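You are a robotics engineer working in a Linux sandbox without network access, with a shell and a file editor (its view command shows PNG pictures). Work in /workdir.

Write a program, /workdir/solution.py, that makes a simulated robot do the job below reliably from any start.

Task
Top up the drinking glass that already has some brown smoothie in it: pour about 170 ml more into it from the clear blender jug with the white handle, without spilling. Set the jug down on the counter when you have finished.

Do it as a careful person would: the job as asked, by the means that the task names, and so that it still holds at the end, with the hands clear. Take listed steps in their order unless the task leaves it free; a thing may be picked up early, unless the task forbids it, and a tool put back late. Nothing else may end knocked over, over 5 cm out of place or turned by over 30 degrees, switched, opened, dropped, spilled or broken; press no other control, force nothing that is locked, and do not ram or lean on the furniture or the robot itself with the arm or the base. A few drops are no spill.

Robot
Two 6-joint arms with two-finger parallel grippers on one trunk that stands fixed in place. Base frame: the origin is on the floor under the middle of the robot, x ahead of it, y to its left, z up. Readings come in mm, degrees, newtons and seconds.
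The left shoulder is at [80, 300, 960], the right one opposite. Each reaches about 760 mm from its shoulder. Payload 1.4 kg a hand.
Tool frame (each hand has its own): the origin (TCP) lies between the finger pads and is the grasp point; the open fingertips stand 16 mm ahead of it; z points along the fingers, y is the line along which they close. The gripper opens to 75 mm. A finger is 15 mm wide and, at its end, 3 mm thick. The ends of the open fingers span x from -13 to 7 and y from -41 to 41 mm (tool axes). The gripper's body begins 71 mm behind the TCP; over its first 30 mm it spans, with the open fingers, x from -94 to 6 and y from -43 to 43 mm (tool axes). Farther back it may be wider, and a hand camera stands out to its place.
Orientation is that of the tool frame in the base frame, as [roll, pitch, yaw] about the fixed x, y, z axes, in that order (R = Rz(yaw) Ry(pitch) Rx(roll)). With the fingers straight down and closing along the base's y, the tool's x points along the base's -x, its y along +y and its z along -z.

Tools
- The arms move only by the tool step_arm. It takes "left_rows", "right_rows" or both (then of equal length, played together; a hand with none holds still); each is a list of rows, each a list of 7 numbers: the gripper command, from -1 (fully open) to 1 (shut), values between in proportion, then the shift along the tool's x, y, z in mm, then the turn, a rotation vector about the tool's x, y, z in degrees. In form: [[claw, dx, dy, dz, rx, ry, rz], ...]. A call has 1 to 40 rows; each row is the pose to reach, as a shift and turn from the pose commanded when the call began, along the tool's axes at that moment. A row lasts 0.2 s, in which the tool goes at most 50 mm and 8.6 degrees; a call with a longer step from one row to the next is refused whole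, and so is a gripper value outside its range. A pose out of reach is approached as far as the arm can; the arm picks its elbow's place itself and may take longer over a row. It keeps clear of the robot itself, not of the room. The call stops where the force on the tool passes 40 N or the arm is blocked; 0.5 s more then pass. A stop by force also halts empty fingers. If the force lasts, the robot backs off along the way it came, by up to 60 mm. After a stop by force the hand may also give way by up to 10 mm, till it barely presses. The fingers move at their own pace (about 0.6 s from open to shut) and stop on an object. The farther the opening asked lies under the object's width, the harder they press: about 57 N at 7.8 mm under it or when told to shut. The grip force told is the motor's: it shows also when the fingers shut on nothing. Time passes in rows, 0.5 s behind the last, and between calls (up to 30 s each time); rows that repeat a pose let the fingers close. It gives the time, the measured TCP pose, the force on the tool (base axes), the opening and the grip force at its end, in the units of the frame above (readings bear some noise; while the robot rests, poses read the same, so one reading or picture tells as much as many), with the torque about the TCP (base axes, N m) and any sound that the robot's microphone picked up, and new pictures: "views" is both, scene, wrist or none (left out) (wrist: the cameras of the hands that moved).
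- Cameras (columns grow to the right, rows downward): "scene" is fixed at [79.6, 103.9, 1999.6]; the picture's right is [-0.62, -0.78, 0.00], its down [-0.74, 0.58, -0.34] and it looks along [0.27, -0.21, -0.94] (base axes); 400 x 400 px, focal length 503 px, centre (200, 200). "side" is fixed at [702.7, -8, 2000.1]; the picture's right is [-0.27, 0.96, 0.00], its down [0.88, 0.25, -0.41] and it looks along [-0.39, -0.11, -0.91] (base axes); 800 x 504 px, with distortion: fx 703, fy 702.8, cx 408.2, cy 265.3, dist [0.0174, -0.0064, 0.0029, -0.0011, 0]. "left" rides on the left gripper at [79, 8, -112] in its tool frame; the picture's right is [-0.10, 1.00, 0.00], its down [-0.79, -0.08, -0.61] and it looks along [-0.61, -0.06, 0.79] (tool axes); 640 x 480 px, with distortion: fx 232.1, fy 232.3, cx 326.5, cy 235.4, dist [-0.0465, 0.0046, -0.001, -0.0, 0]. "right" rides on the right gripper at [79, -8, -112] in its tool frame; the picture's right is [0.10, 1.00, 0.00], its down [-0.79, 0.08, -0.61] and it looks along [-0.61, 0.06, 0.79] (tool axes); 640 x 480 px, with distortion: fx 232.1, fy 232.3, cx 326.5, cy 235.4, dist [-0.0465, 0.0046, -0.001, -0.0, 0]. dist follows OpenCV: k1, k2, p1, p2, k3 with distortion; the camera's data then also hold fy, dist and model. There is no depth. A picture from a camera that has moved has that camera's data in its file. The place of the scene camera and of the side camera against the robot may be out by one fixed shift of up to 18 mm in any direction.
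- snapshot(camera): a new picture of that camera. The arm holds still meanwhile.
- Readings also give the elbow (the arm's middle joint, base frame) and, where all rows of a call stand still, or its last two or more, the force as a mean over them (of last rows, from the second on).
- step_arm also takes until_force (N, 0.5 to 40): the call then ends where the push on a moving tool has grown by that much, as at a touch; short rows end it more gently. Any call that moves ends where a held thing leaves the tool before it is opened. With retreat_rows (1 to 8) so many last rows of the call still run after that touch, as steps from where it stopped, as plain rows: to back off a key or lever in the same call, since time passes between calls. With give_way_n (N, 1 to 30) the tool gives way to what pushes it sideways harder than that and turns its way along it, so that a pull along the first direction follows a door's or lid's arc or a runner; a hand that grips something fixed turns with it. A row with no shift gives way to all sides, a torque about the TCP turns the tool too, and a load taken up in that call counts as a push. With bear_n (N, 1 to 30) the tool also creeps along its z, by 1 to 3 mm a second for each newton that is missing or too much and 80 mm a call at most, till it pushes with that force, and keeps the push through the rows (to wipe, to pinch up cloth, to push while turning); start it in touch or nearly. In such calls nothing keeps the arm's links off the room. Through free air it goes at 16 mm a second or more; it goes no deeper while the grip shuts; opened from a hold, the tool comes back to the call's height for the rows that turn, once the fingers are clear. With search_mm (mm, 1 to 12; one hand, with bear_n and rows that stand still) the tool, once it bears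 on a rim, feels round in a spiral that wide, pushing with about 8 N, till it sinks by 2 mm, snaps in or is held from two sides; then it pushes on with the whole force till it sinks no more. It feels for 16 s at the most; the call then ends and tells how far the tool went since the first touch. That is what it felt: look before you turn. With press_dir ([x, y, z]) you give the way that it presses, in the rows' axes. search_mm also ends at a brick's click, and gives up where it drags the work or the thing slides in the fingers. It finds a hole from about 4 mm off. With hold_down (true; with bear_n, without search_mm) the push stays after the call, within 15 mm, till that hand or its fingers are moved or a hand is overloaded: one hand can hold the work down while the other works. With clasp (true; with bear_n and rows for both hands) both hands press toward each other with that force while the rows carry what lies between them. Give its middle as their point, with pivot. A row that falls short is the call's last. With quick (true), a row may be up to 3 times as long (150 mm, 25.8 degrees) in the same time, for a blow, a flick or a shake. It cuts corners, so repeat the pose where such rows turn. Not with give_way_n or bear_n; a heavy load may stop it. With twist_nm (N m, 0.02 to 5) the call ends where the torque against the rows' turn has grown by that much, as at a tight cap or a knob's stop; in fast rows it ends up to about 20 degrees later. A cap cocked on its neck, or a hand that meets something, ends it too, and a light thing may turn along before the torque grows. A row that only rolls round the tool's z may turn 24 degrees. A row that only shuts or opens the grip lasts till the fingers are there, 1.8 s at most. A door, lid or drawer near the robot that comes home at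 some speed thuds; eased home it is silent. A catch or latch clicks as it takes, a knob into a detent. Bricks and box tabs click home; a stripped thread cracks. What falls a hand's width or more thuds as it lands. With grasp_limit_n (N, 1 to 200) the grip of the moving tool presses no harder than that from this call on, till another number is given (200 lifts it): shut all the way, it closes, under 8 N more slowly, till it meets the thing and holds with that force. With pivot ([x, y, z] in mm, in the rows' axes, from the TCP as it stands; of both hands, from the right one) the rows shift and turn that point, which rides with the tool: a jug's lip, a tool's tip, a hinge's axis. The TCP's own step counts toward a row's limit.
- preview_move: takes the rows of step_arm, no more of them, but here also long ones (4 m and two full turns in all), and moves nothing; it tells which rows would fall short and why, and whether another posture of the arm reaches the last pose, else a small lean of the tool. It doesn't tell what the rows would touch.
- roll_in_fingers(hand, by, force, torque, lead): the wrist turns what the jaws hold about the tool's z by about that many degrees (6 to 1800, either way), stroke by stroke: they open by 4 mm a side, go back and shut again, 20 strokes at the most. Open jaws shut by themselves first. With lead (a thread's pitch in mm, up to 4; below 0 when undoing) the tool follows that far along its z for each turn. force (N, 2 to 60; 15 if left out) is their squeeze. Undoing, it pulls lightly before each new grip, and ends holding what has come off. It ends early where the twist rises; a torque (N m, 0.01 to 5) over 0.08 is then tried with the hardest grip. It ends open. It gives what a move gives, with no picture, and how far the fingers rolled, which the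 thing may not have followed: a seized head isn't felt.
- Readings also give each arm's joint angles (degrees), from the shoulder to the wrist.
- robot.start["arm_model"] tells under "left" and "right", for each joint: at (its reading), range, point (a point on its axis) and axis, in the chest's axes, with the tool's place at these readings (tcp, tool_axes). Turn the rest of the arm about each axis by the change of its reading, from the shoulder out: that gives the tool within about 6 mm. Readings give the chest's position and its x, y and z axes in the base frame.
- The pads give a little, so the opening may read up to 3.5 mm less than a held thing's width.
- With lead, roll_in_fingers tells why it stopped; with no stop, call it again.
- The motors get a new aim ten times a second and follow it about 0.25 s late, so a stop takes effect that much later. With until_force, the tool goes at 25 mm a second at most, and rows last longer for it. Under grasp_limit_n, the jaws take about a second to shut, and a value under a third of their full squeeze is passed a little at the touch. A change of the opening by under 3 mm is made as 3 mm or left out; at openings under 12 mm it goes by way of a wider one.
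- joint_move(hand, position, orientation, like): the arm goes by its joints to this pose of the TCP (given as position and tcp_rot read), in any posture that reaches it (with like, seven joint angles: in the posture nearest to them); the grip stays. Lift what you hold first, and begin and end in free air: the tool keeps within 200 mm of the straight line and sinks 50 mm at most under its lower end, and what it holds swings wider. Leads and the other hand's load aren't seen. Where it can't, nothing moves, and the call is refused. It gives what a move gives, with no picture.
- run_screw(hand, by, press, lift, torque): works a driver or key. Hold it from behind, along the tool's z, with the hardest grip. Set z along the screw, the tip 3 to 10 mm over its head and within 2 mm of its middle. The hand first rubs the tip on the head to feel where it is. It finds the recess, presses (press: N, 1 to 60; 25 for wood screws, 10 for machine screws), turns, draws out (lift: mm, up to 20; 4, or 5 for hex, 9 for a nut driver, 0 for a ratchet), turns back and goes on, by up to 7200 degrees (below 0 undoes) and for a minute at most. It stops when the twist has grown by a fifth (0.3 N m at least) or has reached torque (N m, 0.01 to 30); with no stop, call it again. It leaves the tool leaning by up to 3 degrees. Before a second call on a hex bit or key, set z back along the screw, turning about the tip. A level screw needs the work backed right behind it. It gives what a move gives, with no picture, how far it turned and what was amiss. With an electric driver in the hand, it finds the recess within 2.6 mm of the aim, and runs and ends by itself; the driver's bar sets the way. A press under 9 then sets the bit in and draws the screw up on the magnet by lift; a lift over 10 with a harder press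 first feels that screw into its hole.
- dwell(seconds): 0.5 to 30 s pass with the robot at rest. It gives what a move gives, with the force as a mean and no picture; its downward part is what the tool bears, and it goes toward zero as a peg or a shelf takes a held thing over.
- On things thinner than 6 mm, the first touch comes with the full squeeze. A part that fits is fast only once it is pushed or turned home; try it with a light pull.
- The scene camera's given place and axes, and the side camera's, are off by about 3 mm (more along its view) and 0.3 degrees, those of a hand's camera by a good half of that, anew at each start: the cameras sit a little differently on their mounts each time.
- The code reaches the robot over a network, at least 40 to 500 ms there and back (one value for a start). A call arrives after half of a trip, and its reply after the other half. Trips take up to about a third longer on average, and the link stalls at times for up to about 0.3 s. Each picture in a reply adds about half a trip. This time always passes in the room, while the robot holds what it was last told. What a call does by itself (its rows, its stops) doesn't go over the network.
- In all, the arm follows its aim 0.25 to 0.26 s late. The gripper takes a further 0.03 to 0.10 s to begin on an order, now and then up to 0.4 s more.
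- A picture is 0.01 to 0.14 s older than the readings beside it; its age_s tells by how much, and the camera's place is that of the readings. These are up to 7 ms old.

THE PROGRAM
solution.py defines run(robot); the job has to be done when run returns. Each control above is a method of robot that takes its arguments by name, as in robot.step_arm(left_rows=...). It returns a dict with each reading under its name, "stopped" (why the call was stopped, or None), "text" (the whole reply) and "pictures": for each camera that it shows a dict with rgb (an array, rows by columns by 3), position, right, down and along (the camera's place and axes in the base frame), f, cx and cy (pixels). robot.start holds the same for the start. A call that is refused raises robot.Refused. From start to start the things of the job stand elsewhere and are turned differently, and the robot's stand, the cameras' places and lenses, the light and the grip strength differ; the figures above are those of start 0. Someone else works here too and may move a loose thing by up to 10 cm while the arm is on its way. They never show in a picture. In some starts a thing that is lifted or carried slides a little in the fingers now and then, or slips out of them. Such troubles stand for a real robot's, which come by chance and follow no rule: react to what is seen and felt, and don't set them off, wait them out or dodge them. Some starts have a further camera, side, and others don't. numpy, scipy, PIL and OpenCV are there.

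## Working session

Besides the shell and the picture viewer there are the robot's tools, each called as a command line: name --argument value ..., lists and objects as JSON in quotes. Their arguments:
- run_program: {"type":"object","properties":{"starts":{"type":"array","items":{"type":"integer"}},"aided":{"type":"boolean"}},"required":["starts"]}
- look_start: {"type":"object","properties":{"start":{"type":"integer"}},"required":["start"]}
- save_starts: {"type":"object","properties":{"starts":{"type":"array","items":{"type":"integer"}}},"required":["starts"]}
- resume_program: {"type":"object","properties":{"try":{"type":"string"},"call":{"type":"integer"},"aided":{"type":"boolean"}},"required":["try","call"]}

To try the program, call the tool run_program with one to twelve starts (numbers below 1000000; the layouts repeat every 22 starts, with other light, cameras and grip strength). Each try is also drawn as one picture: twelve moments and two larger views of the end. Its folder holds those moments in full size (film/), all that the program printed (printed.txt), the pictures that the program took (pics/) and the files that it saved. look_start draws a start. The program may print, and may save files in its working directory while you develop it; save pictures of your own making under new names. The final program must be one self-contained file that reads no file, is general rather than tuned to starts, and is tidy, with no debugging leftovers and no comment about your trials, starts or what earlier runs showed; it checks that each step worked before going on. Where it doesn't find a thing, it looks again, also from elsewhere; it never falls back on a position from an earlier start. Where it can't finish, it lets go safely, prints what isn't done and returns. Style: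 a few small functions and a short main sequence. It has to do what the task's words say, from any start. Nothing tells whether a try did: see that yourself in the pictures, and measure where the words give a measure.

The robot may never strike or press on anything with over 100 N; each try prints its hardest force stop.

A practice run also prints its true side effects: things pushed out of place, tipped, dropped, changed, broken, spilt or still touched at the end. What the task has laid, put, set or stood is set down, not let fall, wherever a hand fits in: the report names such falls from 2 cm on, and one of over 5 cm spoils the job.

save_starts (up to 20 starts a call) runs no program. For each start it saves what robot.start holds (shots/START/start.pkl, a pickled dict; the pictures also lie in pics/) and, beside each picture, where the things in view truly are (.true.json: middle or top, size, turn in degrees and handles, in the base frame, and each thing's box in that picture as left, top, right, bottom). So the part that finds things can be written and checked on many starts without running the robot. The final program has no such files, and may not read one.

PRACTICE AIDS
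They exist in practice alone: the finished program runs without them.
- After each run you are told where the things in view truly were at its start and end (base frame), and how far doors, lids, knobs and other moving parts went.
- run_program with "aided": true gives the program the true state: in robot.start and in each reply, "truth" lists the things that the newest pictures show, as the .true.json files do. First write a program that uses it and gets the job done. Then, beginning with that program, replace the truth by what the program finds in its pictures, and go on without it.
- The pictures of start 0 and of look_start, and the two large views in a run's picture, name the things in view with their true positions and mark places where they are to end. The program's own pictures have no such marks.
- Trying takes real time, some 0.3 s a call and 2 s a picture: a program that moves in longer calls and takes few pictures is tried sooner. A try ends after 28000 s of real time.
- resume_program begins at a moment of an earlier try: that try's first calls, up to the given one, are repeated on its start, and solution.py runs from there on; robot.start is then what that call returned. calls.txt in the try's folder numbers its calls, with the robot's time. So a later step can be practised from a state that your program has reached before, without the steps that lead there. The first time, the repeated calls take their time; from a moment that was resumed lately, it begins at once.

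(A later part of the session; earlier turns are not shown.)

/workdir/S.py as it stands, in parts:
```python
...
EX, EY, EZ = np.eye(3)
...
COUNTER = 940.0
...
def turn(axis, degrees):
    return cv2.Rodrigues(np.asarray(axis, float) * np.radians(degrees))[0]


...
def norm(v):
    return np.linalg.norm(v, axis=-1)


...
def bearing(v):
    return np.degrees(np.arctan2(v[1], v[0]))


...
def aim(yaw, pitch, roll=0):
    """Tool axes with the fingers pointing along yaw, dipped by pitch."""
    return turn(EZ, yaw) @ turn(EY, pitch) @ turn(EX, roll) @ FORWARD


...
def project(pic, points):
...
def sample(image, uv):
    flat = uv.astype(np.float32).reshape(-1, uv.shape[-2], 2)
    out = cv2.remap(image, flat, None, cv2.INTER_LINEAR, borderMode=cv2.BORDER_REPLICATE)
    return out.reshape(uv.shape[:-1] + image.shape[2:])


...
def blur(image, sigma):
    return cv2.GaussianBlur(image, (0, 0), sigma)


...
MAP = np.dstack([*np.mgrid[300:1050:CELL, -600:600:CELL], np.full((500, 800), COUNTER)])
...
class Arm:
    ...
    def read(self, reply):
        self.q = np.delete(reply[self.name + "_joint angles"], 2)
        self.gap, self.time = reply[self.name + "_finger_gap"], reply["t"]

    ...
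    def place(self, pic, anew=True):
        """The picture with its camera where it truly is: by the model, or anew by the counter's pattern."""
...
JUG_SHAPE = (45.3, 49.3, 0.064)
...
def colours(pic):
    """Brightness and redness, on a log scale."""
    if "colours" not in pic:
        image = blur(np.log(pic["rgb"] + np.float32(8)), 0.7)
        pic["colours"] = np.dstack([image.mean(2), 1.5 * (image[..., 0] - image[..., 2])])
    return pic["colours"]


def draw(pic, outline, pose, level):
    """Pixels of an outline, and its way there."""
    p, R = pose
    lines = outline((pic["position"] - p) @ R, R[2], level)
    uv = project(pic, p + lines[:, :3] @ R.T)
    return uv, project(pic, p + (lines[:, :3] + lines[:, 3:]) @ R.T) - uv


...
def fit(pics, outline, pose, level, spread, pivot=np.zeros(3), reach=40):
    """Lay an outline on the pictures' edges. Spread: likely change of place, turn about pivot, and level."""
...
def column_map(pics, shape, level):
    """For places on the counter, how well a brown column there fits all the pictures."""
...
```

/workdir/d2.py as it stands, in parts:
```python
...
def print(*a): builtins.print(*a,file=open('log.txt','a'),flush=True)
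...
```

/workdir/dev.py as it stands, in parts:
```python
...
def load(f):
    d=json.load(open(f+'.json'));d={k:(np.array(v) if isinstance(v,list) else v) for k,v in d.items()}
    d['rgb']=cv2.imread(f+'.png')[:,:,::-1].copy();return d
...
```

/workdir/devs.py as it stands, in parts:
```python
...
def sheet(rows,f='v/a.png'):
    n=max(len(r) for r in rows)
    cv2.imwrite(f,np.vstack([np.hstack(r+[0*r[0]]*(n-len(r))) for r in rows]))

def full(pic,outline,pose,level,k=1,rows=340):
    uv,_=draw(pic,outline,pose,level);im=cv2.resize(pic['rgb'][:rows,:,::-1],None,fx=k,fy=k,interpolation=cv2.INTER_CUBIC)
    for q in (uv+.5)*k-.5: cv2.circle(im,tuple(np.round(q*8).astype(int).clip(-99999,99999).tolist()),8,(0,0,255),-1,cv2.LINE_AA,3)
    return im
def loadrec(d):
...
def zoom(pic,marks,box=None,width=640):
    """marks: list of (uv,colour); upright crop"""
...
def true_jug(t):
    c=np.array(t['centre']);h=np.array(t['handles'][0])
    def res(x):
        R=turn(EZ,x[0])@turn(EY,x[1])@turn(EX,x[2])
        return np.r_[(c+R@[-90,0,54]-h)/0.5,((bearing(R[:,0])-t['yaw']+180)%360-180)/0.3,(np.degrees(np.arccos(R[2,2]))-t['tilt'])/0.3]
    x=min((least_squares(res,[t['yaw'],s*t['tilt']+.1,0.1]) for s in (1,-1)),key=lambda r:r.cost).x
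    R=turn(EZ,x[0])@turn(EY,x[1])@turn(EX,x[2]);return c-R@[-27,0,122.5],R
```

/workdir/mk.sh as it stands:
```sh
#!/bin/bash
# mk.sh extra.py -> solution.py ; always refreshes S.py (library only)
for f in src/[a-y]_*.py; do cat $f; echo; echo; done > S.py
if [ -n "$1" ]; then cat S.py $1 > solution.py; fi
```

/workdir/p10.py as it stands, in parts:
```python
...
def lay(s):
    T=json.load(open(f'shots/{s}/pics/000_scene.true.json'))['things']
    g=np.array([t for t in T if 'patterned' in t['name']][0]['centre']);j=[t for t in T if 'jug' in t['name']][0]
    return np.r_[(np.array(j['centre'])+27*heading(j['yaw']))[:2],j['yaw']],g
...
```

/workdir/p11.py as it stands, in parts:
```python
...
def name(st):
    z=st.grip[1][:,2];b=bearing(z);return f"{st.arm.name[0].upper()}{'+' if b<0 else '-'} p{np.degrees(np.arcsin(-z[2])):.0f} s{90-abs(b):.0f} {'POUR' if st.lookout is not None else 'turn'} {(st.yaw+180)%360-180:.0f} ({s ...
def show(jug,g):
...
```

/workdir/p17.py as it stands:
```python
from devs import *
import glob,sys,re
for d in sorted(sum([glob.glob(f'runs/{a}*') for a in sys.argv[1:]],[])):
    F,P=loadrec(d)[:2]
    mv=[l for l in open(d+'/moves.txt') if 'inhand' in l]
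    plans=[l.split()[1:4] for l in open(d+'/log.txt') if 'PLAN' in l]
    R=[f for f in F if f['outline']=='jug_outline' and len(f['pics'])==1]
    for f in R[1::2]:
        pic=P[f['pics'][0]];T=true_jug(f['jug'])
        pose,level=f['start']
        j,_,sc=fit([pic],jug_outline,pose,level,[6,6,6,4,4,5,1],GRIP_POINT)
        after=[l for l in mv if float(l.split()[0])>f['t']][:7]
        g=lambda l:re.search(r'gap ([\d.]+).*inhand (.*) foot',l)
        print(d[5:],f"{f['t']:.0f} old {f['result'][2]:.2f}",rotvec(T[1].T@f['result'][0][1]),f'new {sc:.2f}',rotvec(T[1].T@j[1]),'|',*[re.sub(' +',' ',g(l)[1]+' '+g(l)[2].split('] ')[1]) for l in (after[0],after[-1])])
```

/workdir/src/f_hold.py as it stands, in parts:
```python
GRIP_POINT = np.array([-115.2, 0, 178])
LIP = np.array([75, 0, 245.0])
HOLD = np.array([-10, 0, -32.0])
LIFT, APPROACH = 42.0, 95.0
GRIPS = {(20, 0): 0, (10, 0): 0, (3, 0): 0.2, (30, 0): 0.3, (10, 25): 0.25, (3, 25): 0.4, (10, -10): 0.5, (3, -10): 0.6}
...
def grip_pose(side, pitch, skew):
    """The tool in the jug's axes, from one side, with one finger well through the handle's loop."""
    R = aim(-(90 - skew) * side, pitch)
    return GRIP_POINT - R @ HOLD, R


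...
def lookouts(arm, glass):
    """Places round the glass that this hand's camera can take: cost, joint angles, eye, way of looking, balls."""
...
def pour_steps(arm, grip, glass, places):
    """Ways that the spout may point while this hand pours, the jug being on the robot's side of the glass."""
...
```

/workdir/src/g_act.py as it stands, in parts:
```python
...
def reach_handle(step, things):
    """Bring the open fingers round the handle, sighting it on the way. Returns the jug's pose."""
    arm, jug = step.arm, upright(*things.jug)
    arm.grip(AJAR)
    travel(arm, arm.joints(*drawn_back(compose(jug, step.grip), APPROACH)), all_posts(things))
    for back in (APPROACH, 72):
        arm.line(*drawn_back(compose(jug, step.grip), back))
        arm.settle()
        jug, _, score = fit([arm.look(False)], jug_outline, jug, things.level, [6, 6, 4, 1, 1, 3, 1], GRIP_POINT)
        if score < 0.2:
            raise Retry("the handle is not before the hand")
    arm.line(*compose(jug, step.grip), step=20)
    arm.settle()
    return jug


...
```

```bash
cd /workdir; sed -i 's/F,P=loadrec(d)\[:2\]/F=loadrec(d)/; s/pic=P\[f\[.pics.\]\[0\]\]/pic=f["pics"][0]/' p17.py; python p17.py 035 036
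```

```text
035_start0 21 old 0.56 [-0.2  0.5  0.4] new 0.57 [-0.6  0.4  0.6] | 16.6 [ 5. -6. -7.2] 16.0 [13.4 -3.9 -5.8]
035_start0 68 old 0.57 [-0.   0.7  0.6] new 0.57 [-0.3  0.6  0.6] | 16.0 [ 3.8 -5.1 -4.9] 16.0 [ 4.7 -3.9 -3.9]
035_start0 93 old 0.47 [-1.3 -0.4 -0.3] new 0.47 [-1.3  0.1 -1. ] | 16.0 [ 4.3 -3.2 -3. ] 16.0 [ 3.1 -3.3 -3.2]
035_start0 96 old 0.50 [-1.5 -0.3 -0.8] new 0.50 [-1.5  0.1 -1.1] | 16.0 [ 3.6 -2.7 -3.2] 16.0 [ 3.5 -2.9 -3.6]
035_start0 98 old 0.45 [-0.3 -0.2 -1.4] new 0.44 [-0.6 -0.8 -0.6] | 16.0 [ 4.1 -3.2 -3.7] 16.0 [ 4. -3.3 -3.8]
035_start0 101 old 0.41 [-1.4  1.5 -1.4] new 0.41 [-1.9  2.  -1.7] | 16.0 [ 3.1 -3.3 -3.2] 16.0 [ 4.2 -3. -3.9]
035_start0 104 old 0.40 [-1.9  1.7 -1.2] new 0.40 [-1.9  1.2 -0.6] | 16.0 [ 3.5 -2.9 -3.6] 16.0 [ 3.8 -3.1 -3.7]
035_start0 107 old 0.40 [-2.5  1.9 -0.8] new 0.39 [-2.5  1.5 -0.4] | 16.0 [ 4. -3.3 -3.8] 16.0 [ 4.8 -3.1 -3.8]
035_start0 109 old 0.39 [-0.6  1.9 -0.5] new 0.40 [-1.1  1.1  1.2] | 16.0 [ 4.2 -3. -3.9] 16.0 [ 5.1 -3.4 -3.9]
035_start0 112 old 0.36 [-0.5  1.9 -1. ] new 0.36 [ 2.5  0.4 -2.2] | 16.0 [ 3.8 -3.1 -3.7] 16.0 [ 3.9 -3.5 -3.8]
035_start0 114 old 0.38 [-1.   1.5  0.6] new 0.37 [-1.4  1.1  2.1] | 16.0 [ 4.8 -3.1 -3.8] 16.0 [ 3.6 -3. -3.8]
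035_start0 116 old 0.36 [-0.7  1.5  0.7] new 0.37 [-2.1  1.2  4.1] | 16.0 [ 5.1 -3.4 -3.9] 16.0 [ 3.5 -3.3 -3.8]
035_start0 118 old 0.37 [-0.9  2.  -0. ] new 0.35 [-2.2  1.5  3. ] | 16.0 [ 3.9 -3.5 -3.8] 16.0 [ 4.1 -3.4 -3.8]
035_start0 121 old 0.35 [-0.7  1.5  0.3] new 0.35 [-2.6  1.   4.9] | 16.0 [ 3.6 -3. -3.8] 16.0 [ 2.8 -3.6 -3.7]
035_start0 123 old 0.35 [-0.7  1.9 -0. ] new 0.37 [ 2.6  0.9 -2.2] | 16.0 [ 3.5 -3.3 -3.8] 16.0 [ 4.5 -2.9 -3.7]
035_start0 125 old 0.35 [-1.3  1.9 -0.7] new 0.36 [-3.3  1.4  5.8] | 16.0 [ 4.1 -3.4 -3.8] 16.0 [ 3.9 -3.5 -3.3]
035_start0 128 old 0.36 [-2.1  2.3 -0.7] new 0.36 [-3.5  1.5  5.9] | 16.0 [ 2.8 -3.6 -3.7] 16.0 [ 4.2 -3.4 -3.2]
035_start1 23 old 0.55 [ 0.3  0.8 -0.6] new 0.55 [-0.4  1.  -0.3] | 17.3 [-3.4 -3.3 1.9] 17.3 [-5.4 -2.4 2.4]
035_start1 83 old 0.63 [ 0.2  1.  -2. ] new 0.63 [-0.  1. -2.] | 16.3 [-0.5 -5.6 2.3] 16.3 [-0.7 -5.7 2.4]
035_start1 116 old 0.47 [-1.9 -0.2 -0.5] new 0.46 [-1.5 -0.  -1.3] | 16.7 [-2.2 -3.5 1.6] 16.3 [-1.8 -4. 1.1]
035_start1 118 old 0.40 [-0.9 -0.8 -1. ] new 0.40 [ 0.5 -0.2  0.8] | 16.3 [-2.7 -3.8 1.3] 16.3 [-0.6 -3.7 0.8]
035_start1 122 old 0.44 [1.2 1.8 0.5] new 0.41 [ 3.  -0.8  6.4] | 16.3 [-1.2 -4.1 1.2] 16.3 [-1.6 -3.9 1. ]
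035_start1 124 old 0.38 [-0.4  1.7  0.2] new 0.38 [-0.4  1.8  0.5] | 16.3 [-1.8 -4. 1.1] 16.3 [-1.8 -3.5 1.1]
035_start1 128 old 0.30 [1.1 1.5 0.8] new 0.29 [1.1 2.  0.1] | 16.3 [-0.6 -3.7 0.8] 16.3 [-1.4 -3.9 1.1]
035_start1 130 old 0.35 [0.5 0.7 0.3] new 0.34 [0.6 0.4 1.1] | 16.3 [-1.6 -3.9 1. ] 16.3 [-1.4 -4. 1.1]
035_start1 132 old 0.31 [-0.3  1.4  0.3] new 0.33 [ 1.8  1.1 -0.2] | 16.3 [-1.8 -3.5 1.1] 16.3 [-1.1 -4. 1. ]
035_start1 135 old 0.35 [2.5 0.2 0.3] new 0.37 [ 2.7 -0.2  1.9] | 16.3 [-1.4 -3.9 1.1] 16.3 [-0.2 -3.9 1. ]
035_start1 137 old 0.37 [1.6 0.1 0.3] new 0.37 [ 1.8 -0.2  3.1] | 16.3 [-1.4 -4. 1.1] 16.3 [-0.3 -3.8 0.9]
035_start1 139 old 0.31 [-1.2  1.5  0.5] new 0.35 [ 1.8 -0.1  2.7] | 16.3 [-1.1 -4. 1. ] 16.3 [-0.7 -3.9 1.1]
035_start1 142 old 0.33 [-1.2  1.2  0.4] new 0.34 [-1.4  1.2  4. ] | 16.3 [-0.2 -3.9 1. ] 16.3 [-0.9 -4.2 1.1]
035_start1 144 old 0.34 [-2.   1.2  0.5] new 0.34 [-2.1  1.2  3.4] | 16.3 [-0.3 -3.8 0.9] 16.3 [-1.4 -3.6 0.9]
035_start1 146 old 0.34 [-1.5  1.3  0.3] new 0.34 [-2.5  1.1  4.3] | 16.3 [-0.7 -3.9 1.1] 16.3 [-1.3 -3.9 1.1]
035_start1 149 old 0.33 [-1.1  1.6  0.4] new 0.35 [-1.   1.3  3.8] | 16.3 [-0.9 -4.2 1.1] 16.3 [-1. -3.9 0.9]
035_start1 151 old 0.33 [-0.9  1.3  0.4] new 0.33 [-1.7  1.3  3.2] | 16.3 [-1.4 -3.6 0.9] 16.3 [-1.6 -3.7 1.4]
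035_start1 154 old 0.33 [-0.9  1.2  0.4] new 0.33 [-0.9  1.2  3.4] | 16.3 [-1.3 -3.9 1.1] 16.3 [-3.1 -3.7 1.7]
035_start10 21 old 0.53 [ 0.1 -0.1 -2.8] new 0.53 [ 0.3 -0.1 -2.9] | 17.4 [-0.9 -2.3 3. ] 17.4 [ 0.8 -1.7 2.7]
035_start10 46 old 0.48 [ 1.4 -0.5  1.4] new 0.47 [ 0.5 -0.5  3.1] | 17.4 [-0.7 -2.4 2.8] 17.4 [-0.4 -2.7 2.5]
035_start10 49 old 0.38 [ 2.3 -0.5  1.9] new 0.37 [ 3.3 -0.9  0.5] | 17.4 [-1. -2.3 2.4] 17.4 [-1.6 -3.1 2.6]
035_start10 51 old 0.26 [0.  1.2 0.8] new 0.31 [ 3.3  0.7 -4.9] | 17.4 [-1.2 -3. 2.9] 17.4 [-2.4 -2.9 2.7]
035_start10 54 old 0.31 [-0.1  1.4  1.1] new 0.32 [-0.2  0.8 -1.7] | 17.4 [-0.4 -2.7 2.5] 17.4 [-1.8 -3.1 2.7]
035_start10 56 old 0.28 [0.4 1.4 0.2] new 0.28 [ 0.4  0.8 -3.8] | 17.4 [-1.6 -3.1 2.6] 17.4 [-2. -3.2 2.8]
035_start10 58 old 0.29 [1.1 1.4 0.2] new 0.26 [ 0.5 -0.  -2.1] | 17.4 [-2.4 -2.9 2.7] 17.4 [-1.4 -3.1 2.6]
035_start10 60 old 0.27 [1.2 1.  1.2] new 0.27 [ 1.2 -0.1 -3.4] | 17.4 [-1.8 -3.1 2.7] 17.4 [-1.2 -3.2 2.6]
035_start10 62 old 0.24 [-2.8  0.8  1.8] new 0.24 [-3.2  0.5  2.9] | 17.4 [-2. -3.2 2.8] 17.4 [-1.6 -3. 2.6]
035_start10 64 old 0.24 [0.8 1.8 0.7] new 0.24 [-1.6 -0.1 -1. ] | 17.4 [-1.4 -3.1 2.6] 17.4 [-1.5 -3.1 2.6]
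035_start10 66 old 0.27 [0.5 1.8 0.5] new 0.25 [-2.2  0.9  1.2] | 17.4 [-1.2 -3.2 2.6] 17.0 [-1.5 -2.8 2.7]
035_start10 68 old 0.25 [-1.1  0.9  1.3] new 0.28 [ 2.6  0.9 -2.4] | 17.4 [-1.6 -3. 2.6] 17.0 [-1.6 -2.9 2.6]
035_start10 69 old 0.25 [-1.8  0.5  0.8] new 0.26 [ 1.9  1.3 -3.7] | 17.4 [-1.5 -3.1 2.6] 17.0 [-1.6 -3.1 2.4]
035_start10 71 old 0.27 [1.9 1.2 0.7] new 0.27 [ 1.9  0.9 -0.6] | 17.0 [-1.5 -2.8 2.7] 17.0 [-1.7 -2.8 2.6]
035_start10 73 old 0.27 [1.7 1.6 0.9] new 0.28 [ 2.2  1.4 -3. ] | 17.0 [-1.6 -2.9 2.6] 17.0 [-1.4 -3.1 2.7]
035_start10 75 old 0.23 [-3.3  1.   1.5] new 0.27 [ 1.7  1.  -0.9] | 17.0 [-1.6 -3.1 2.4] 17.4 [-1.2 -3. 2.7]
035_start10 77 old 0.27 [2.5 1.  1.9] new 0.27 [2.7 1.  0.3] | 17.0 [-1.7 -2.8 2.6] 17.4 [-1. -2.9 2.7]
035_start2 20 old 0.67 [-0.2  0.2  0.3] new 0.68 [-0.5  0.2  0.5] | 16.4 [ 2.4 -4.7 -3.1] 16.4 [ 3.9 -3.9 -2.4]
035_start2 43 old 0.51 [ 0.9  0.8 -2.8] new 0.51 [ 1.5  0.6 -2.8] | 16.4 [ 5.6 -3.2 -0.1] 16.4 [ 4.5 -4.2 -0.3]
035_start2 45 old 0.51 [ 0.8  1.1 -2.7] new 0.51 [-0.2  1.7 -2.9] | 16.4 [ 4.4 -4.2 0.2] 16.4 [ 3.7 -3.9 0.2]
035_start2 48 old 0.50 [-0.9  2.  -3. ] new 0.49 [-0.8  1.1 -1.8] | 16.4 [ 3.4 -3.8 0.2] 16.4 [ 4.2 -4.2 -0.1]
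035_start2 50 old 0.48 [-0.8  2.6 -1.9] new 0.45 [-0.4  2.2 -1.3] | 16.4 [ 4.5 -4.2 -0.3] 16.4 [ 3.6 -3.9 0. ]
035_start2 53 old 0.46 [-1.5  1.8 -2.1] new 0.45 [-1.7  1.4 -0.5] | 16.4 [ 3.7 -3.9 0.2] 16.4 [ 4. -4.1 -0.3]
035_start2 55 old 0.44 [-1.2  2.4 -1.4] new 0.44 [-1.3  2.  -0.2] | 16.4 [ 4.2 -4.2 -0.1] 16.4 [ 3.5 -4. 0.1]
035_start2 57 old 0.43 [-0.5  2.4 -0.8] new 0.43 [-0.6  2.2  0.3] | 16.4 [ 3.6 -3.9 0. ] 16.4 [ 3.3 -4.2 -0. ]
035_start2 59 old 0.42 [-0.7  2.  -1.2] new 0.42 [-0.9  1.7  0.1] | 16.4 [ 4. -4.1 -0.3] 16.4 [ 3.2 -4.4 -0. ]
035_start2 61 old 0.40 [-0.7  2.  -0.9] new 0.40 [-1.6  1.9  1. ] | 16.4 [ 3.5 -4. 0.1] 16.4 [ 4.3 -4. -0.2]
035_start2 63 old 0.40 [-2.9  2.1 -1.3] new 0.40 [-3.7  2.4 -1. ] | 16.4 [ 3.3 -4.2 -0. ] 16.4 [ 3.2 -4.4 -0.2]
035_start2 65 old 0.39 [-2.1  2.  -1.3] new 0.40 [-2.3  2.1  1.4] | 16.4 [ 3.2 -4.4 -0. ] 16.4 [ 3.9 -4.3 -0.2]
035_start2 67 old 0.39 [-0.3  2.5 -0.5] new 0.38 [-1.   2.3  1.5] | 16.4 [ 4.3 -4. -0.2] 16.4 [ 3.1 -4.2 -0.3]
035_start2 69 old 0.39 [-1.8  2.3 -0.9] new 0.38 [-2.3  2.1  1.1] | 16.4 [ 3.2 -4.4 -0.2] 16.4 [ 3.8 -4.1 -0.1]
035_start2 71 old 0.37 [-1.7  2.7 -0.8] new 0.37 [-2.3  2.5  1.1] | 16.4 [ 3.9 -4.3 -0.2] 16.4 [ 4.3 -4.1 -0.2]
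035_start2 73 old 0.37 [-0.7  2.9 -0.8] new 0.38 [-1.4  2.5  2.3] | 16.4 [ 3.1 -4.2 -0.3] 16.4 [ 3.7 -4.3 0. ]
035_start2 75 old 0.39 [-1.7  2.7 -0.6] new 0.38 [-2.5  2.3  1.8] | 16.4 [ 3.8 -4.1 -0.1] 16.4 [ 4.2 -4.1 0.3]
035_start2 77 old 0.37 [-1.8  2.4  0.1] new 0.38 [-2.5  2.   2.7] | 16.4 [ 4.3 -4.1 -0.2] 16.4 [ 4.9 -3.9 -0.5]
035_start21 19 old 0.59 [-0.4  0.2 -0.9] new 0.58 [-0.7  0.2 -1.1] | 17.3 [ 1.9 -2.7 1.5] 17.3 [ 1.9 -1.9 1.3]
035_start21 71 old 0.48 [-0.4  1.   1.5] new 0.50 [-3.2  0.1  0.7] | 16.1 [ 2.3 -4.7 -3.5] 16.1 [ 3.3 -4.7 -3.6]
035_start21 105 old 0.44 [ 0.6 -1.2 -0.2] new 0.44 [ 0.3 -1.7  2.6] | 16.0 [ 7.8 -3.4 -1.8] 16.0 [ 6.7 -3.4 -1.4]
035_start21 108 old 0.31 [ 1.3  0.1 -0.2] new 0.31 [-3.1  0.4  4.7] | 16.0 [ 6. -3.3 -1. ] 16.0 [ 5.6 -3.5 -1.3]
035_start21 111 old 0.34 [-2.3  1.   0.4] new 0.32 [-3.5  1.   1.6] | 16.0 [ 6.2 -3.6 -1.3] 16.0 [ 5.8 -3.9 -1.2]
035_start21 114 old 0.33 [-2.2  1.3  2.4] new 0.32 [-4.3  1.9  4.6] | 16.0 [ 6.7 -3.4 -1.4] 16.0 [ 6.3 -3.7 -1.4]
035_start21 117 old 0.33 [-3.1  1.1  2.6] new 0.33 [-3.7  1.5  3.3] | 16.0 [ 5.6 -3.5 -1.3] 16.0 [ 6.5 -3.7 -1.5]
035_start21 119 old 0.32 [-1.7  1.1  2.2] new 0.31 [-4.7  1.4  7. ] | 16.0 [ 5.8 -3.9 -1.2] 16.0 [ 5.5 -3.9 -1.5]
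035_start21 122 old 0.34 [-2.8  0.6  2.7] new 0.34 [-3.2  0.8  5. ] | 16.0 [ 6.3 -3.7 -1.4] 16.0 [ 7. -3.8 -1.5]
035_start21 124 old 0.34 [-3.1  0.4  3.5] new 0.34 [-1.8 -0.3  4.4] | 16.0 [ 6.5 -3.7 -1.5] 16.0 [ 6.6 -3.7 -1.4]
035_start21 126 old 0.33 [-3.2  0.5  3.6] new 0.33 [-3.5  0.1  5.7] | 16.0 [ 5.5 -3.9 -1.5] 16.0 [ 6.1 -3.9 -1.3]
035_start21 129 old 0.34 [-2.3  0.2  3.9] new 0.34 [-2.3  0.1  5.3] | 16.0 [ 7. -3.8 -1.5] 16.0 [ 6.1 -3.9 -1.4]
035_start21 131 old 0.33 [-2.6  1.   3.8] new 0.33 [-2.9  1.   5.4] | 16.0 [ 6.6 -3.7 -1.4] 16.0 [ 6.1 -4.1 -1.4]
035_start21 133 old 0.32 [-2.8  0.4  3. ] new 0.32 [-5.   0.6  6.9] | 16.0 [ 6.1 -3.9 -1.3] 16.0 [ 5.4 -3.6 -1.3]
035_start21 136 old 0.34 [-1.9  0.2  2.6] new 0.36 [-1.9  0.1  2.8] | 16.0 [ 6.1 -3.9 -1.4] 16.0 [ 6.5 -4. -1.3]
035_start21 138 old 0.34 [-2.   0.5  3. ] new 0.34 [-1.8  0.4  3.4] | 16.0 [ 6.1 -4.1 -1.4] 16.0 [ 6.9 -3.8 -1.3]
035_start21 140 old 0.33 [-3.5  0.6  4. ] new 0.33 [-1.9  0.   3. ] | 16.0 [ 5.4 -3.6 -1.3] 16.0 [ 7.8 -3.9 -1.3]
035_start4 20 old 0.45 [0.1 0.6 1.8] new 0.46 [0.4 1.  1.9] | 16.3 [ 2. -3.6 -2.5] 16.6 [21.8 5.7 8.6]
035_start4 64 old 0.44 [0. 1. 2.] new 0.44 [0.3 1.6 2.2] | 16.3 [ 1.2 -3.1 -2.3] 16.3 [19.2 4.9 9. ]
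035_start4 107 old 0.51 [-0.5 -0.6 -1.6] new 0.51 [-1.7 -1.1 -1.8] | 16.3 [ 1.6 -3.7 1.2] 16.6 [ 1.3 -1.8 1.4]
035_start4 134 old 0.41 [-0.4 -0.7  0.7] new 0.41 [-0.3 -0.9  0.9] | 16.6 [ 1.5 -4.6 0.7] 16.3 [ 0.2 -5. 2.2]
035_start4 137 old 0.35 [ 0.5 -1.2 -0.2] new 0.33 [-2.9 -0.6  2.7] | 16.3 [ 0.9 -5.2 1.6] 16.3 [ 0.8 -5.4 2.1]
035_start4 140 old 0.29 [-1.   0.5 -1.6] new 0.27 [-2.3  1.   0.3] | 16.3 [ 1.2 -5.1 1.9] 16.3 [ 1.2 -5.5 2.1]
035_start4 142 old 0.32 [-0.7  1.6 -2.4] new 0.32 [-2.4  1.5  0.3] | 16.3 [ 0.2 -5. 2.2] 16.3 [-0.2 -5.5 2.2]
035_start4 145 old 0.28 [-2.1  2.6 -2. ] new 0.30 [-3.2  3.2 -1.8] | 16.3 [ 0.8 -5.4 2.1] 16.3 [ 0.5 -5.4 2.2]
035_start4 148 old 0.30 [-2.6  2.1 -1.3] new 0.31 [-3.3  2.9 -1.8] | 16.3 [ 1.2 -5.5 2.1] 16.3 [ 0.4 -5.5 1.9]
035_start4 150 old 0.29 [-2.9  2.9 -1.7] new 0.29 [-3.5  3.1 -0.7] | 16.3 [-0.2 -5.5 2.2] 16.3 [ 0. -5.4 2.1]
035_start4 152 old 0.25 [-1.2  1.3 -1.9] new 0.30 [-3.4  3.  -0.6] | 16.3 [ 0.5 -5.4 2.2] 16.3 [ 0. -5.2 2.2]
035_start4 154 old 0.25 [-2.4  1.3 -1.1] new 0.28 [-4.   2.6 -1.2] | 16.3 [ 0.4 -5.5 1.9] 16.3 [ 0.8 -5.2 2. ]
035_start4 156 old 0.28 [-3.1  2.7 -1.5] new 0.28 [-3.5  2.8 -0.7] | 16.3 [ 0. -5.4 2.1] 16.3 [ 0.1 -5.2 2.3]
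035_start4 158 old 0.24 [-1.8  1.6 -3.4] new 0.26 [-3.4  2.7  0.5] | 16.3 [ 0. -5.2 2.2] 16.3 [ 1. -5.5 2.3]
035_start4 160 old 0.28 [-2.1  2.9 -1.1] new 0.29 [-3.1  3.5 -1.9] | 16.3 [ 0.8 -5.2 2. ] 16.3 [ 1.7 -5.2 2.1]
035_start4 163 old 0.31 [-2.8  2.7 -1.1] new 0.32 [-3.3  2.7 -0.6] | 16.3 [ 0.1 -5.2 2.3] 16.3 [ 0.4 -5. 2.2]
035_start4 165 old 0.31 [-2.9  2.7 -0.8] new 0.32 [-3.3  2.8 -0.1] | 16.3 [ 1. -5.5 2.3] 16.3 [ 0.9 -5.5 2.1]
035_start4 167 old 0.25 [-2.   2.2 -2.7] new 0.26 [-3.   1.5  1.7] | 16.3 [ 1.7 -5.2 2.1] 16.3 [ 1. -5.5 1.2]
035_start4 169 old 0.21 [-1.4  1.4 -1.7] new 0.19 [-3.4  2.4 -1.5] | 16.3 [ 0.4 -5. 2.2] 16.3 [ 1.7 -5.3 0.7]
036_start11 25 old 0.51 [ 0.7 -0.1 -0.9] new 0.50 [ 1.8  0.  -1.9] | 16.4 [ 1.5 -4.8 -2.7] 16.4 [ 1.9 -3. -1.4]
036_start12 20 old 0.47 [0.2 0.5 2.9] new 0.48 [1.  0.9 2.6] | 17.7 [ 2.6 -8.4 -10.5] 16.1 [ 21.5 -1.1 -18.2]
036_start12 61 old 0.49 [-0.1  0.6  2.3] new 0.49 [0.1 0.7 2.3] | 17.9 [ 2.8 -8.5 -8.9] 17.7 [ 8.8 -5. -10. ]
036_start12 144 old 0.47 [0.3 0.2 2. ] new 0.47 [0.2 0.8 1.8] | 17.7 [ 2.6 -8.2 -8.5] 15.9 [ 16.3 -2. -20.2]
036_start12 184 old 0.46 [0.7 0.7 1.6] new 0.47 [2.7 1.5 0.3] | 17.2 [ 1.6 -7.3 -7.5] 16.3 [10.2 -4.8 -9.4]
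036_start3 35 old 0.58 [-0.2  0.5 -0.4] new 0.58 [-0.2  0.5 -0.4] | 16.6 [ 0.8 -4.9 -0.1] 16.6 [ 2.9 -4.8 -0.7]
036_start5 104 old 0.46 [ 1.8 -0.5  0.5] new 0.48 [0.6 1.7 0.9] | 16.8 [-2.5 -1.9 -0.8] 17.2 [-21.6 6.3 -18. ]
036_start5 164 old 0.56 [-0.2  0.4 -1. ] new 0.56 [ 0.2  0.3 -1.1] | 16.2 [-3.3 -5.3 4.7] 16.2 [-3.9 -5.5 4.7]
036_start5 220 old 0.53 [ 0.4 -0.2 -2.4] new 0.53 [ 1.1 -0.3 -2.8] | 16.2 [-3.2 -4. 3.6] 16.2 [-17.7 2.9 -3. ]
036_start6 24 old 0.52 [ 0.   1.2 -0.4] new 0.52 [-1.5  2.2 -1.7] | 16.3 [-0.8 -5.8 1.3] 16.3 [-1.4 -6. 1.6]
036_start7 20 old 0.54 [-0.3  0.2  0.1] new 0.54 [-0.6 -0.1 -0.3] | 16.6 [ 2.8 -2.7 -0. ] 16.9 [17.6 2.9 19. ]
036_start7 63 old 0.52 [ 0.4 -0.7 -1.9] new 0.52 [ 1.  -0.8 -2.3] | 17.8 [ 0.2 -0.7 1. ] 0.0 [ 82.2 38.9 -84.3]
036_start8 25 old 0.59 [-0.9  0.4 -1.1] new 0.58 [-1.7  0.2 -0.1] | 16.7 [ 5.7 -5.5 -3.3] 16.7 [ 5.2 -5. -3. ]
036_start8 74 old 0.59 [-0.5  1.2 -0.8] new 0.59 [-0.2  1.5 -0.4] | 16.7 [-0.3 -5.5 1.6] 16.9 [-0.6 -4.6 1.1]
036_start8 151 old 0.59 [0.  1.1 1.3] new 0.59 [-0.3  1.   1.4] | 16.7 [-0.4 -4.8 -1.3] 27.7 [17.4 20.1 -8.9]
036_start8 197 old 0.63 [-0.1  1.2 -0.8] new 0.63 [ 0.1  1.4 -0.4] | 16.7 [ 1.2 -4.9 0.1] 22.9 [ 18. 13.4 -10.9]
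036_start8 254 old 0.57 [-0.4  0.4 -0.4] new 0.57 [-1.1  0.3 -0.1] | 16.7 [ 5.8 -4.8 -2.9] 16.1 [ 1.1 -4.6 -0.8]
036_start8 285 old 0.56 [-0.3  0.8  0.2] new 0.58 [0.9 1.5 0.8] | 16.1 [ 1.3 -4.6 -0.9] 16.1 [ 1.1 -4.4 -0.5]
036_start8 334 old 0.59 [-0.4  1.1  0.9] new 0.59 [-0.8  1.2  1.2] | 16.7 [-0.1 -4.7 -1. ] 32.6 [ 29.4 18. -72.5]
036_start8 369 old 0.52 [ 0.7  1.1 -0.5] new 0.53 [ 0.9  1.3 -0.8] | 16.3 [-4.9 -4.1 3.1] 16.1 [-18.1 2.6 -5.3]
036_start9 23 old 0.56 [ 0.2  1.1 -1.1] new 0.56 [ 0.2  1.2 -1.4] | 16.5 [-2.8 -6.2 3.8] 16.5 [-4.9 -5.7 2.8]
036_start9 72 old 0.49 [1.1 0.3 1.7] new 0.49 [1.1 0.2 1.7] | 16.7 [-3. -3.9 -0.6] 16.7 [-3.8 -3.9 -0.1]
```

```bash
cd /workdir; cat p11.py; cat > p18.py <<'E'
from devs import *
ims=[]
for s in (0,2,8,17,12,6):
    st=pickle.load(open(f'shots/{s}/start.pkl','rb'));pic=st['pictures']['scene']
    M=np.dstack([*np.mgrid[200:900:3.,-600:600:3.],np.full((234,400),COUNTER)])
    im=sample(pic['rgb'],project(pic,M))[...,::-1].copy()
    for x in (300,400,500): im[int((x-200)/3),::6]=(0,0,255)
    ims.append(im)
cv2.imwrite('v/a.png',np.vstack([np.hstack(ims[:3]),np.hstack(ims[3:])]))
E
python p18.py
```

```text
from devs import *
from p10 import lay
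import sys
class FA(Arm):
    def __init__(s,name):
        s.name=name;s.side=SIDE[name];s.model=np.zeros(12)
L,R=FA('left'),FA('right');L.other,R.other=R,L
def name(st):
    z=st.grip[1][:,2];b=bearing(z);return f"{st.arm.name[0].upper()}{'+' if b<0 else '-'} p{np.degrees(np.arcsin(-z[2])):.0f} s{90-abs(b):.0f} {'POUR' if st.lookout is not None else 'turn'} {(st.yaw+180)%360-180:.0f} ({st.cost:.2f})"
def show(jug,g):
    o=''
    for k in range(5):
        th=Things(jug,100,np.r_[g[:2],940],41)
        try: st=next_step((L,R),th)
        except GiveUp as e: return o+'GIVEUP'
        o+=name(st)+' ; '
        if st.lookout is not None:
            q=st.lookout
            p,Rr=st.arm.other.pose(q);e=p+Rr@[79,0,-112]-th.glass
            return o+f'watch {bearing(e):.0f} {np.hypot(*e[:2]):.0f} ask {(bearing(Rr[:,2])-bearing(-e)+180)%360-180:.0f}'
        jug=np.r_[jug[:2],st.yaw]
if __name__=='__main__':
  for s in range(22):
    t=time.time();jug,g=lay(s);print(s,round(jug[2]),show(jug,g),round(time.time()-t,1))
```

View /workdir/v/a.png

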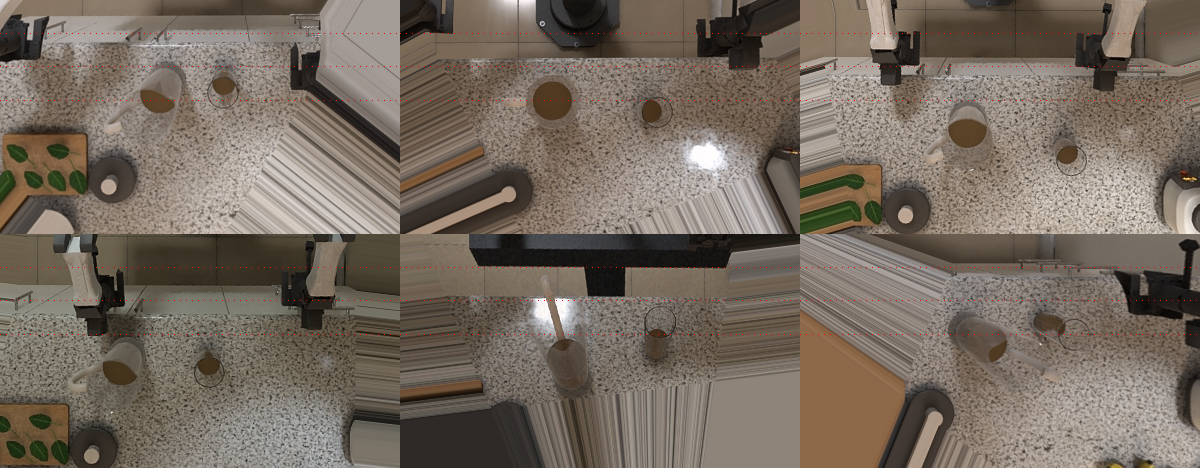

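```bash
cd /workdir; python - <<'E'
import re
p='src/f_hold.py';s=open(p).read()
s=s.replace('''GRIP_POINT = np.array([-115.2, 0, 178])''','''GRIP_POINT, GRIP_LEAN = np.array([-115.0, 0, 181]), 5''')
s=s.replace('HOLD = np.array([-10, 0, -32.0])\nLIFT, APPROACH = 42.0, 95.0','HOLD = np.array([0, 0, -5.0])\nLIFT, APPROACH = 20.0, 78.0')
s=s.replace('''    """The tool in the jug's axes, from one side, with one finger well through the handle's loop."""
    R = aim(-(90 - skew) * side, pitch)''','''    """The tool in the jug's axes, from one side, with one finger through the handle's loop."""
    R = turn(EY, GRIP_LEAN) @ aim(-(90 - skew) * side, pitch)''')
open(p,'w').write(s)
p='src/g_act.py';s=open(p).read()
s=s.replace('for back in (APPROACH, 72):','for back in (APPROACH, 48):')
open(p,'w').write(s)
E
./mk.sh; cat > p19.py <<'E'
from p11 import *
import json,glob
EDGE={0:325,1:325,6:325,9:325,11:325,19:325,20:325,21:325,8:425,17:425}
def edge(pic):
    flat=sample(colours(pic)[...,0],project(pic,MAP[:150,250:550]))
    grain=np.median(abs(flat-blur(flat,4)),1)
    return MAP[np.argmax(grain>0.6*np.median(grain[-40:])),0,0]
for s in range(22):
    jug,g=lay(s);g=np.r_[g[:2],940];e=[edge(pickle.load(open(f'shots/{k}/start.pkl','rb'))['pictures']['scene']) for k in (s,s+22) if k<40]
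    best={}
    for arm in (L,R):
        places=list(lookouts(arm.other,g))
        for side in (1,-1):
            for pitch in (3,10,20):
                for st in pour_steps(arm,grip_pose(side,pitch,0),g,places):
                    if st.cost<best.get(st.yaw,(9,))[0]: best[st.yaw]=(st.cost,arm.name[0]+'+-'[side<0])
    print(s,e,'room',round(g[0]-e[0]),' '.join(f"{y}:{best[y][1]}{best[y][0]:.1f}" for y in sorted(best) if y>=20),'|',show(jug,g))
E
python p19.py
```

```text
0 [np.float64(325.5), np.float64(309.0)] room 112 20:l+1.2 30:l+1.5 40:l+1.7 70:l+1.6 80:r+1.0 90:r+1.0 100:r+1.1 | R+ p10 s-1 POUR 90 (2.16) ; watch 171 360 ask -1
1 [np.float64(300.0), np.float64(313.5)] room 215 20:l+1.2 30:l+1.5 40:l+1.7 70:r+1.1 80:r+0.9 90:r+0.9 100:r+1.1 | L- p20 s-2 turn -89 (4.70) ; R- p10 s-1 POUR 0 (2.82) ; watch 121 302 ask -13
2 [np.float64(324.0), np.float64(342.0)] room 217 20:l+1.2 30:l+1.3 40:l+1.5 50:l+1.7 100:r+1.1 | R+ p3 s-0 POUR 100 (2.48) ; watch -179 360 ask -1
3 [np.float64(300.0), np.float64(363.0)] room 247 20:l+1.3 30:l+1.5 40:l+1.7 70:r+1.0 80:r+0.8 90:r+0.9 100:r+1.1 | R+ p10 s-1 POUR 80 (2.08) ; watch 161 360 ask -1
4 [np.float64(369.0), np.float64(345.0)] room 316 40:l+2.0 | L+ p12 s24 turn 9 (4.85) ; L+ p3 s-0 POUR 40 (3.40) ; watch -111 430 ask 1
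5 [np.float64(322.5), np.float64(346.5)] room 274 20:l+1.3 30:l+1.3 40:l+1.5 50:l+1.7 | R- p3 s-0 turn -60 (6.09) ; R- p12 s24 turn 6 (4.66) ; L+ p3 s-0 POUR 30 (3.08) ; watch -101 430 ask 1
6 [np.float64(306.0), np.float64(324.0)] room 161 20:l+1.1 30:l+1.3 40:l+1.5 50:l+1.7 80:r+1.0 90:r+0.9 100:r+1.1 | R- p10 s-1 POUR 10 (3.36) ; watch 131 302 ask -13
7 [np.float64(387.0), np.float64(372.0)] room 311 40:l+1.8 | R+ p12 s24 turn 37 (4.70) ; L+ p3 s-0 POUR 40 (3.24) ; watch -111 430 ask 1
8 [np.float64(363.0), np.float64(378.0)] room 283 20:l+1.5 30:l+1.5 40:l+1.7 | R+ p20 s-2 turn 55 (4.19) ; L+ p10 s-1 POUR 30 (2.90) ; watch -111 430 ask 1
9 [np.float64(300.0), np.float64(300.0)] room 342 20:l+1.4 30:l+1.5 40:l+1.7 | L- p3 s-0 POUR -50 (3.43) ; watch -131 360 ask 1
10 [np.float64(325.5), np.float64(376.5)] room 232 20:l+1.3 30:l+1.5 40:l+1.7 80:r+0.9 90:r+0.9 100:r+1.1 | L+ p10 s-1 POUR 20 (2.80) ; watch -111 362 ask 13
11 [np.float64(316.5), np.float64(327.0)] room 322 20:l+1.3 30:l+1.5 40:l+1.7 | L+ p10 s-1 POUR 30 (2.77) ; watch -111 430 ask 1
12 [np.float64(300.0), np.float64(376.5)] room 247 20:l+1.3 30:l+1.3 40:l+1.5 50:l+1.7 | L+ p10 s-1 POUR 30 (3.07) ; watch -101 362 ask 13
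13 [np.float64(376.5), np.float64(382.5)] room 218 20:l+1.5 30:l+1.7 60:r+1.0 70:r+0.8 80:r+0.8 90:r+0.9 100:r+1.1 | R- p12 s24 turn -53 (4.83) ; R- p10 s-1 POUR -10 (3.34) ; watch 111 302 ask -13
14 [np.float64(300.0), np.float64(385.5)] room 287 20:l+1.2 30:l+1.3 40:l+1.5 50:l+1.7 | R- p10 s-1 turn -63 (5.78) ; R- p12 s24 turn -3 (4.62) ; L+ p3 s-0 POUR 30 (3.04) ; watch -101 430 ask 1
15 [np.float64(387.0), np.float64(364.5)] room 126 20:l+1.2 30:l+1.5 40:l+1.7 70:r+1.1 80:r+0.9 90:r+0.9 100:r+1.1 | R+ p10 s-1 POUR 90 (2.11) ; watch 171 360 ask -1
16 [np.float64(324.0), np.float64(373.5)] room 348 30:l+1.5 40:l+1.7 | L+ p10 s-1 POUR 40 (3.04) ; watch -111 430 ask 1
17 [np.float64(345.0), np.float64(373.5)] room 217 20:l+1.3 30:l+1.5 40:l+1.7 60:r+1.4 70:r+0.9 80:r+0.8 90:r+0.9 100:r+1.1 | R+ p10 s-1 POUR 80 (2.01) ; watch 161 360 ask -1
18 [np.float64(385.5)] room 260 30:l+1.6 40:l+1.7 | L+ p3 s-0 POUR 30 (3.11) ; watch -111 430 ask 1
19 [np.float64(300.0)] room 224 20:l+1.2 30:l+1.4 40:l+1.6 50:l+1.8 70:r+1.1 80:r+0.9 90:r+0.9 100:r+1.1 | L+ p10 s-1 POUR 20 (3.01) ; watch -101 302 ask 13
20 [np.float64(340.5)] room 216 30:l+1.4 40:l+1.5 50:l+1.7 | L+ p10 s-1 POUR 40 (2.86) ; watch -101 430 ask 1
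21 [np.float64(300.0)] room 327 20:l+1.3 30:l+1.3 40:l+1.5 50:l+1.7 | R+ p20 s-2 turn 58 (4.04) ; L+ p10 s-1 POUR 30 (2.75) ; watch -101 430 ask 1
```

```bash
cd /workdir; cat > p20.py <<'E'
from devs import *
import sys
F=loadrec(sys.argv[1]);t0=float(sys.argv[2])
Fs=[f for f in F if abs(f['t']-t0)<1.5 and len(f['pics'])>=2]
T=true_jug(Fs[0]['jug']);print('true',T[0],bearing(T[1][:,0]))
for f in Fs[:5]: print(f['outline'],f['start'][0][0],'->',f['result'][0][0],round(bearing(f['result'][0][1][:,0])),round(f['result'][1],1),round(f['result'][2],2))
pics=Fs[0]['pics'];f=Fs[4]
g=fit(pics,jug_outline,T,98,[8,8,0,0,0,4,8]);print('from truth',g[0][0],g[1:], fit(pics,column_outline,(g[0][0],np.eye(3)),g[1],[3,3,0,0,0,0,3])[2])
sheet([[zoom(p,[(draw(p,jug_outline,*g[:2])[0],(0,255,0)),(draw(p,jug_outline,*f['result'][:2])[0],(0,0,255))],width=500) for p in pics]])
E
python p20.py runs/036_start3 168
```

```text
true [ 502.  -274.9  940.6] 125.24724018178465
column_outline [543.  60. 940.] -> [546.5  62.9 940. ] 0 118.0 0.2
column_outline [777. 258. 940.] -> [786.6 270.9 940. ] 0 88.0 0.24
column_outline [513.  30. 940.] -> [514.7  39.  940. ] 0 120.5 0.2
column_outline [735. 264. 940.] -> [786.6 271.4 940. ] 0 88.8 0.24
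jug_outline [786.6 270.9 940. ] -> [785.1 270.7 940. ] 24 88.9 0.17
from truth [ 506.5 -284.   940.6] (np.float64(74.61664880555057), np.float64(0.4003008252379814)) 0.3942757625306406
```

View /workdir/v/a.png

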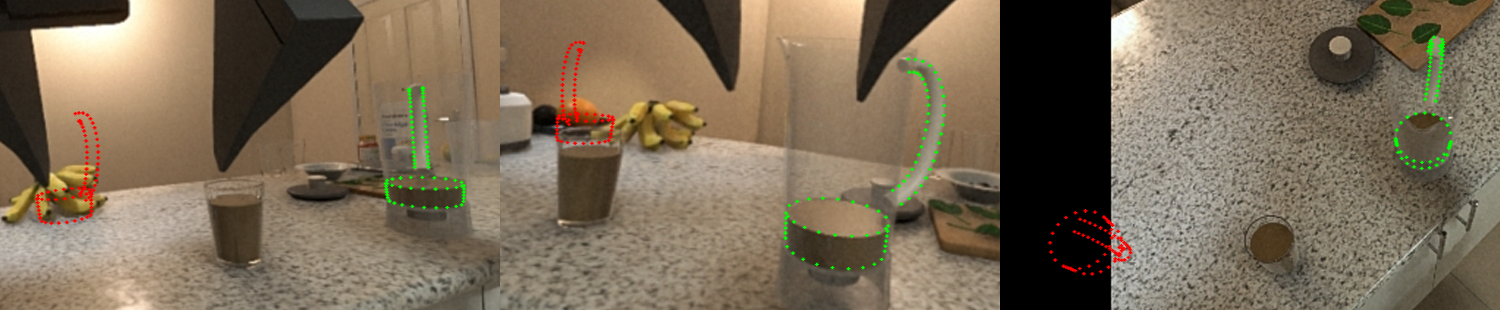

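```bash
cd /workdir; cat > mkset.py <<'E'
from devs import *
import glob,sys
S=[]
for d in sorted(sum([glob.glob(f'runs/{a}*') for a in sys.argv[1:]],[])):
    F=loadrec(d);seen=set()
    for i,f in enumerate(F):
        k=tuple(id(p) for p in f['pics'])
        if f['outline']=='column_outline' and k not in seen and f['jug'] and f['jug']['tilt']<5:
            seen.add(k)
            if sum('gripper' in p and p['position'][0]>330 for p in f['pics'])==0:
                S.append((d[5:],f['t'],[{n:v for n,v in p.items() if n!='colours'} for p in f['pics']],true_jug(f['jug']),f['glass']))
pickle.dump(S,open('v/set.pkl','wb'));print(len(S))
E
python mkset.py 035 036; cat > p21.py <<'E'
from devs import *
import S as lib
S=pickle.load(open('v/set.pkl','rb'))
def rank(pics,shape,level,true,taken=()):
    places,scores=lib.column_map(pics,shape,level)
    top=scores.max()
    for k in range(12):
        i=np.unravel_index(scores.argmax(),scores.shape);place=places[i]
        if norm(place[:2]-true[:2])<30: return f'{k}:{scores[i]:.2f}'
        scores[norm(places-place)<40]=0
    return f'X:{scores[norm(places[...,:2]-true[:2])<20].max():.2f}'
def table():
    last=None
    for d,t,pics,T,g in S:
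        if d!=last: print('\n',d,end=' ');last=d
        print(rank(pics,JUG_SHAPE,96,T[0]),rank(pics,JUG_SHAPE,76,T[0]),end=' | ')
if __name__=='__main__': table()
E
python p21.py
```

```text
72

 035_start0 1:0.60 0:0.67 | 0:0.57 0:0.59 | 1:0.60 0:0.70 | 0:0.60 0:0.63 | 2:0.50 0:0.57 | 
 035_start1 0:0.69 0:0.78 | 0:0.67 0:0.76 | 0:0.63 0:0.71 | 0:0.55 0:0.69 | 
 035_start10 0:0.68 0:0.70 | 0:0.59 0:0.65 | 
 035_start2 0:0.81 0:0.87 | 0:0.70 0:0.75 | 0:0.68 0:0.77 | 
 035_start21 0:0.62 0:0.73 | 0:0.53 0:0.59 | 0:0.60 0:0.65 | 0:0.47 0:0.55 | 0:0.49 0:0.62 | 
 035_start4 0:0.59 0:0.64 | 0:0.64 0:0.66 | 0:0.65 0:0.70 | 0:0.54 0:0.63 | 
 036_start11 0:0.60 0:0.68 | 1:0.51 0:0.60 | 
 036_start12 0:0.58 0:0.65 | 0:0.61 0:0.64 | 0:0.60 0:0.65 | 0:0.61 0:0.67 | 3:0.49 1:0.59 | 
 036_start3 4:0.45 0:0.50 | 0:0.45 0:0.49 | X:0.35 5:0.42 | 7:0.38 4:0.40 | 5:0.41 3:0.46 | X:0.36 4:0.44 | 5:0.39 4:0.40 | 7:0.40 3:0.47 | 
 036_start5 0:0.57 0:0.60 | 0:0.56 0:0.59 | 0:0.57 0:0.60 | 0:0.57 0:0.61 | 0:0.57 0:0.59 | 0:0.57 0:0.59 | 0:0.56 0:0.61 | 0:0.55 0:0.59 | 0:0.50 0:0.54 | 0:0.55 0:0.57 | 
 036_start6 0:0.56 0:0.61 | 3:0.43 0:0.48 | 1:0.49 1:0.56 | 
 036_start7 1:0.55 1:0.57 | 0:0.52 0:0.57 | 1:0.57 1:0.57 | 0:0.51 0:0.55 | 
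 036_start8 0:0.73 0:0.82 | 0:0.73 0:0.82 | 0:0.63 0:0.71 | 0:0.71 0:0.81 | 0:0.64 0:0.71 | 0:0.79 0:0.82 | 0:0.65 0:0.70 | 0:0.79 0:0.84 | 0:0.76 0:0.83 | 0:0.70 0:0.80 | 0:0.65 0:0.70 | 0:0.76 0:0.79 | 0:0.59 0:0.60 | 0:0.75 0:0.79 | 
 036_start9 0:0.51 0:0.54 | 0:0.52 0:0.56 | 3:0.42 4:0.45 | 
```

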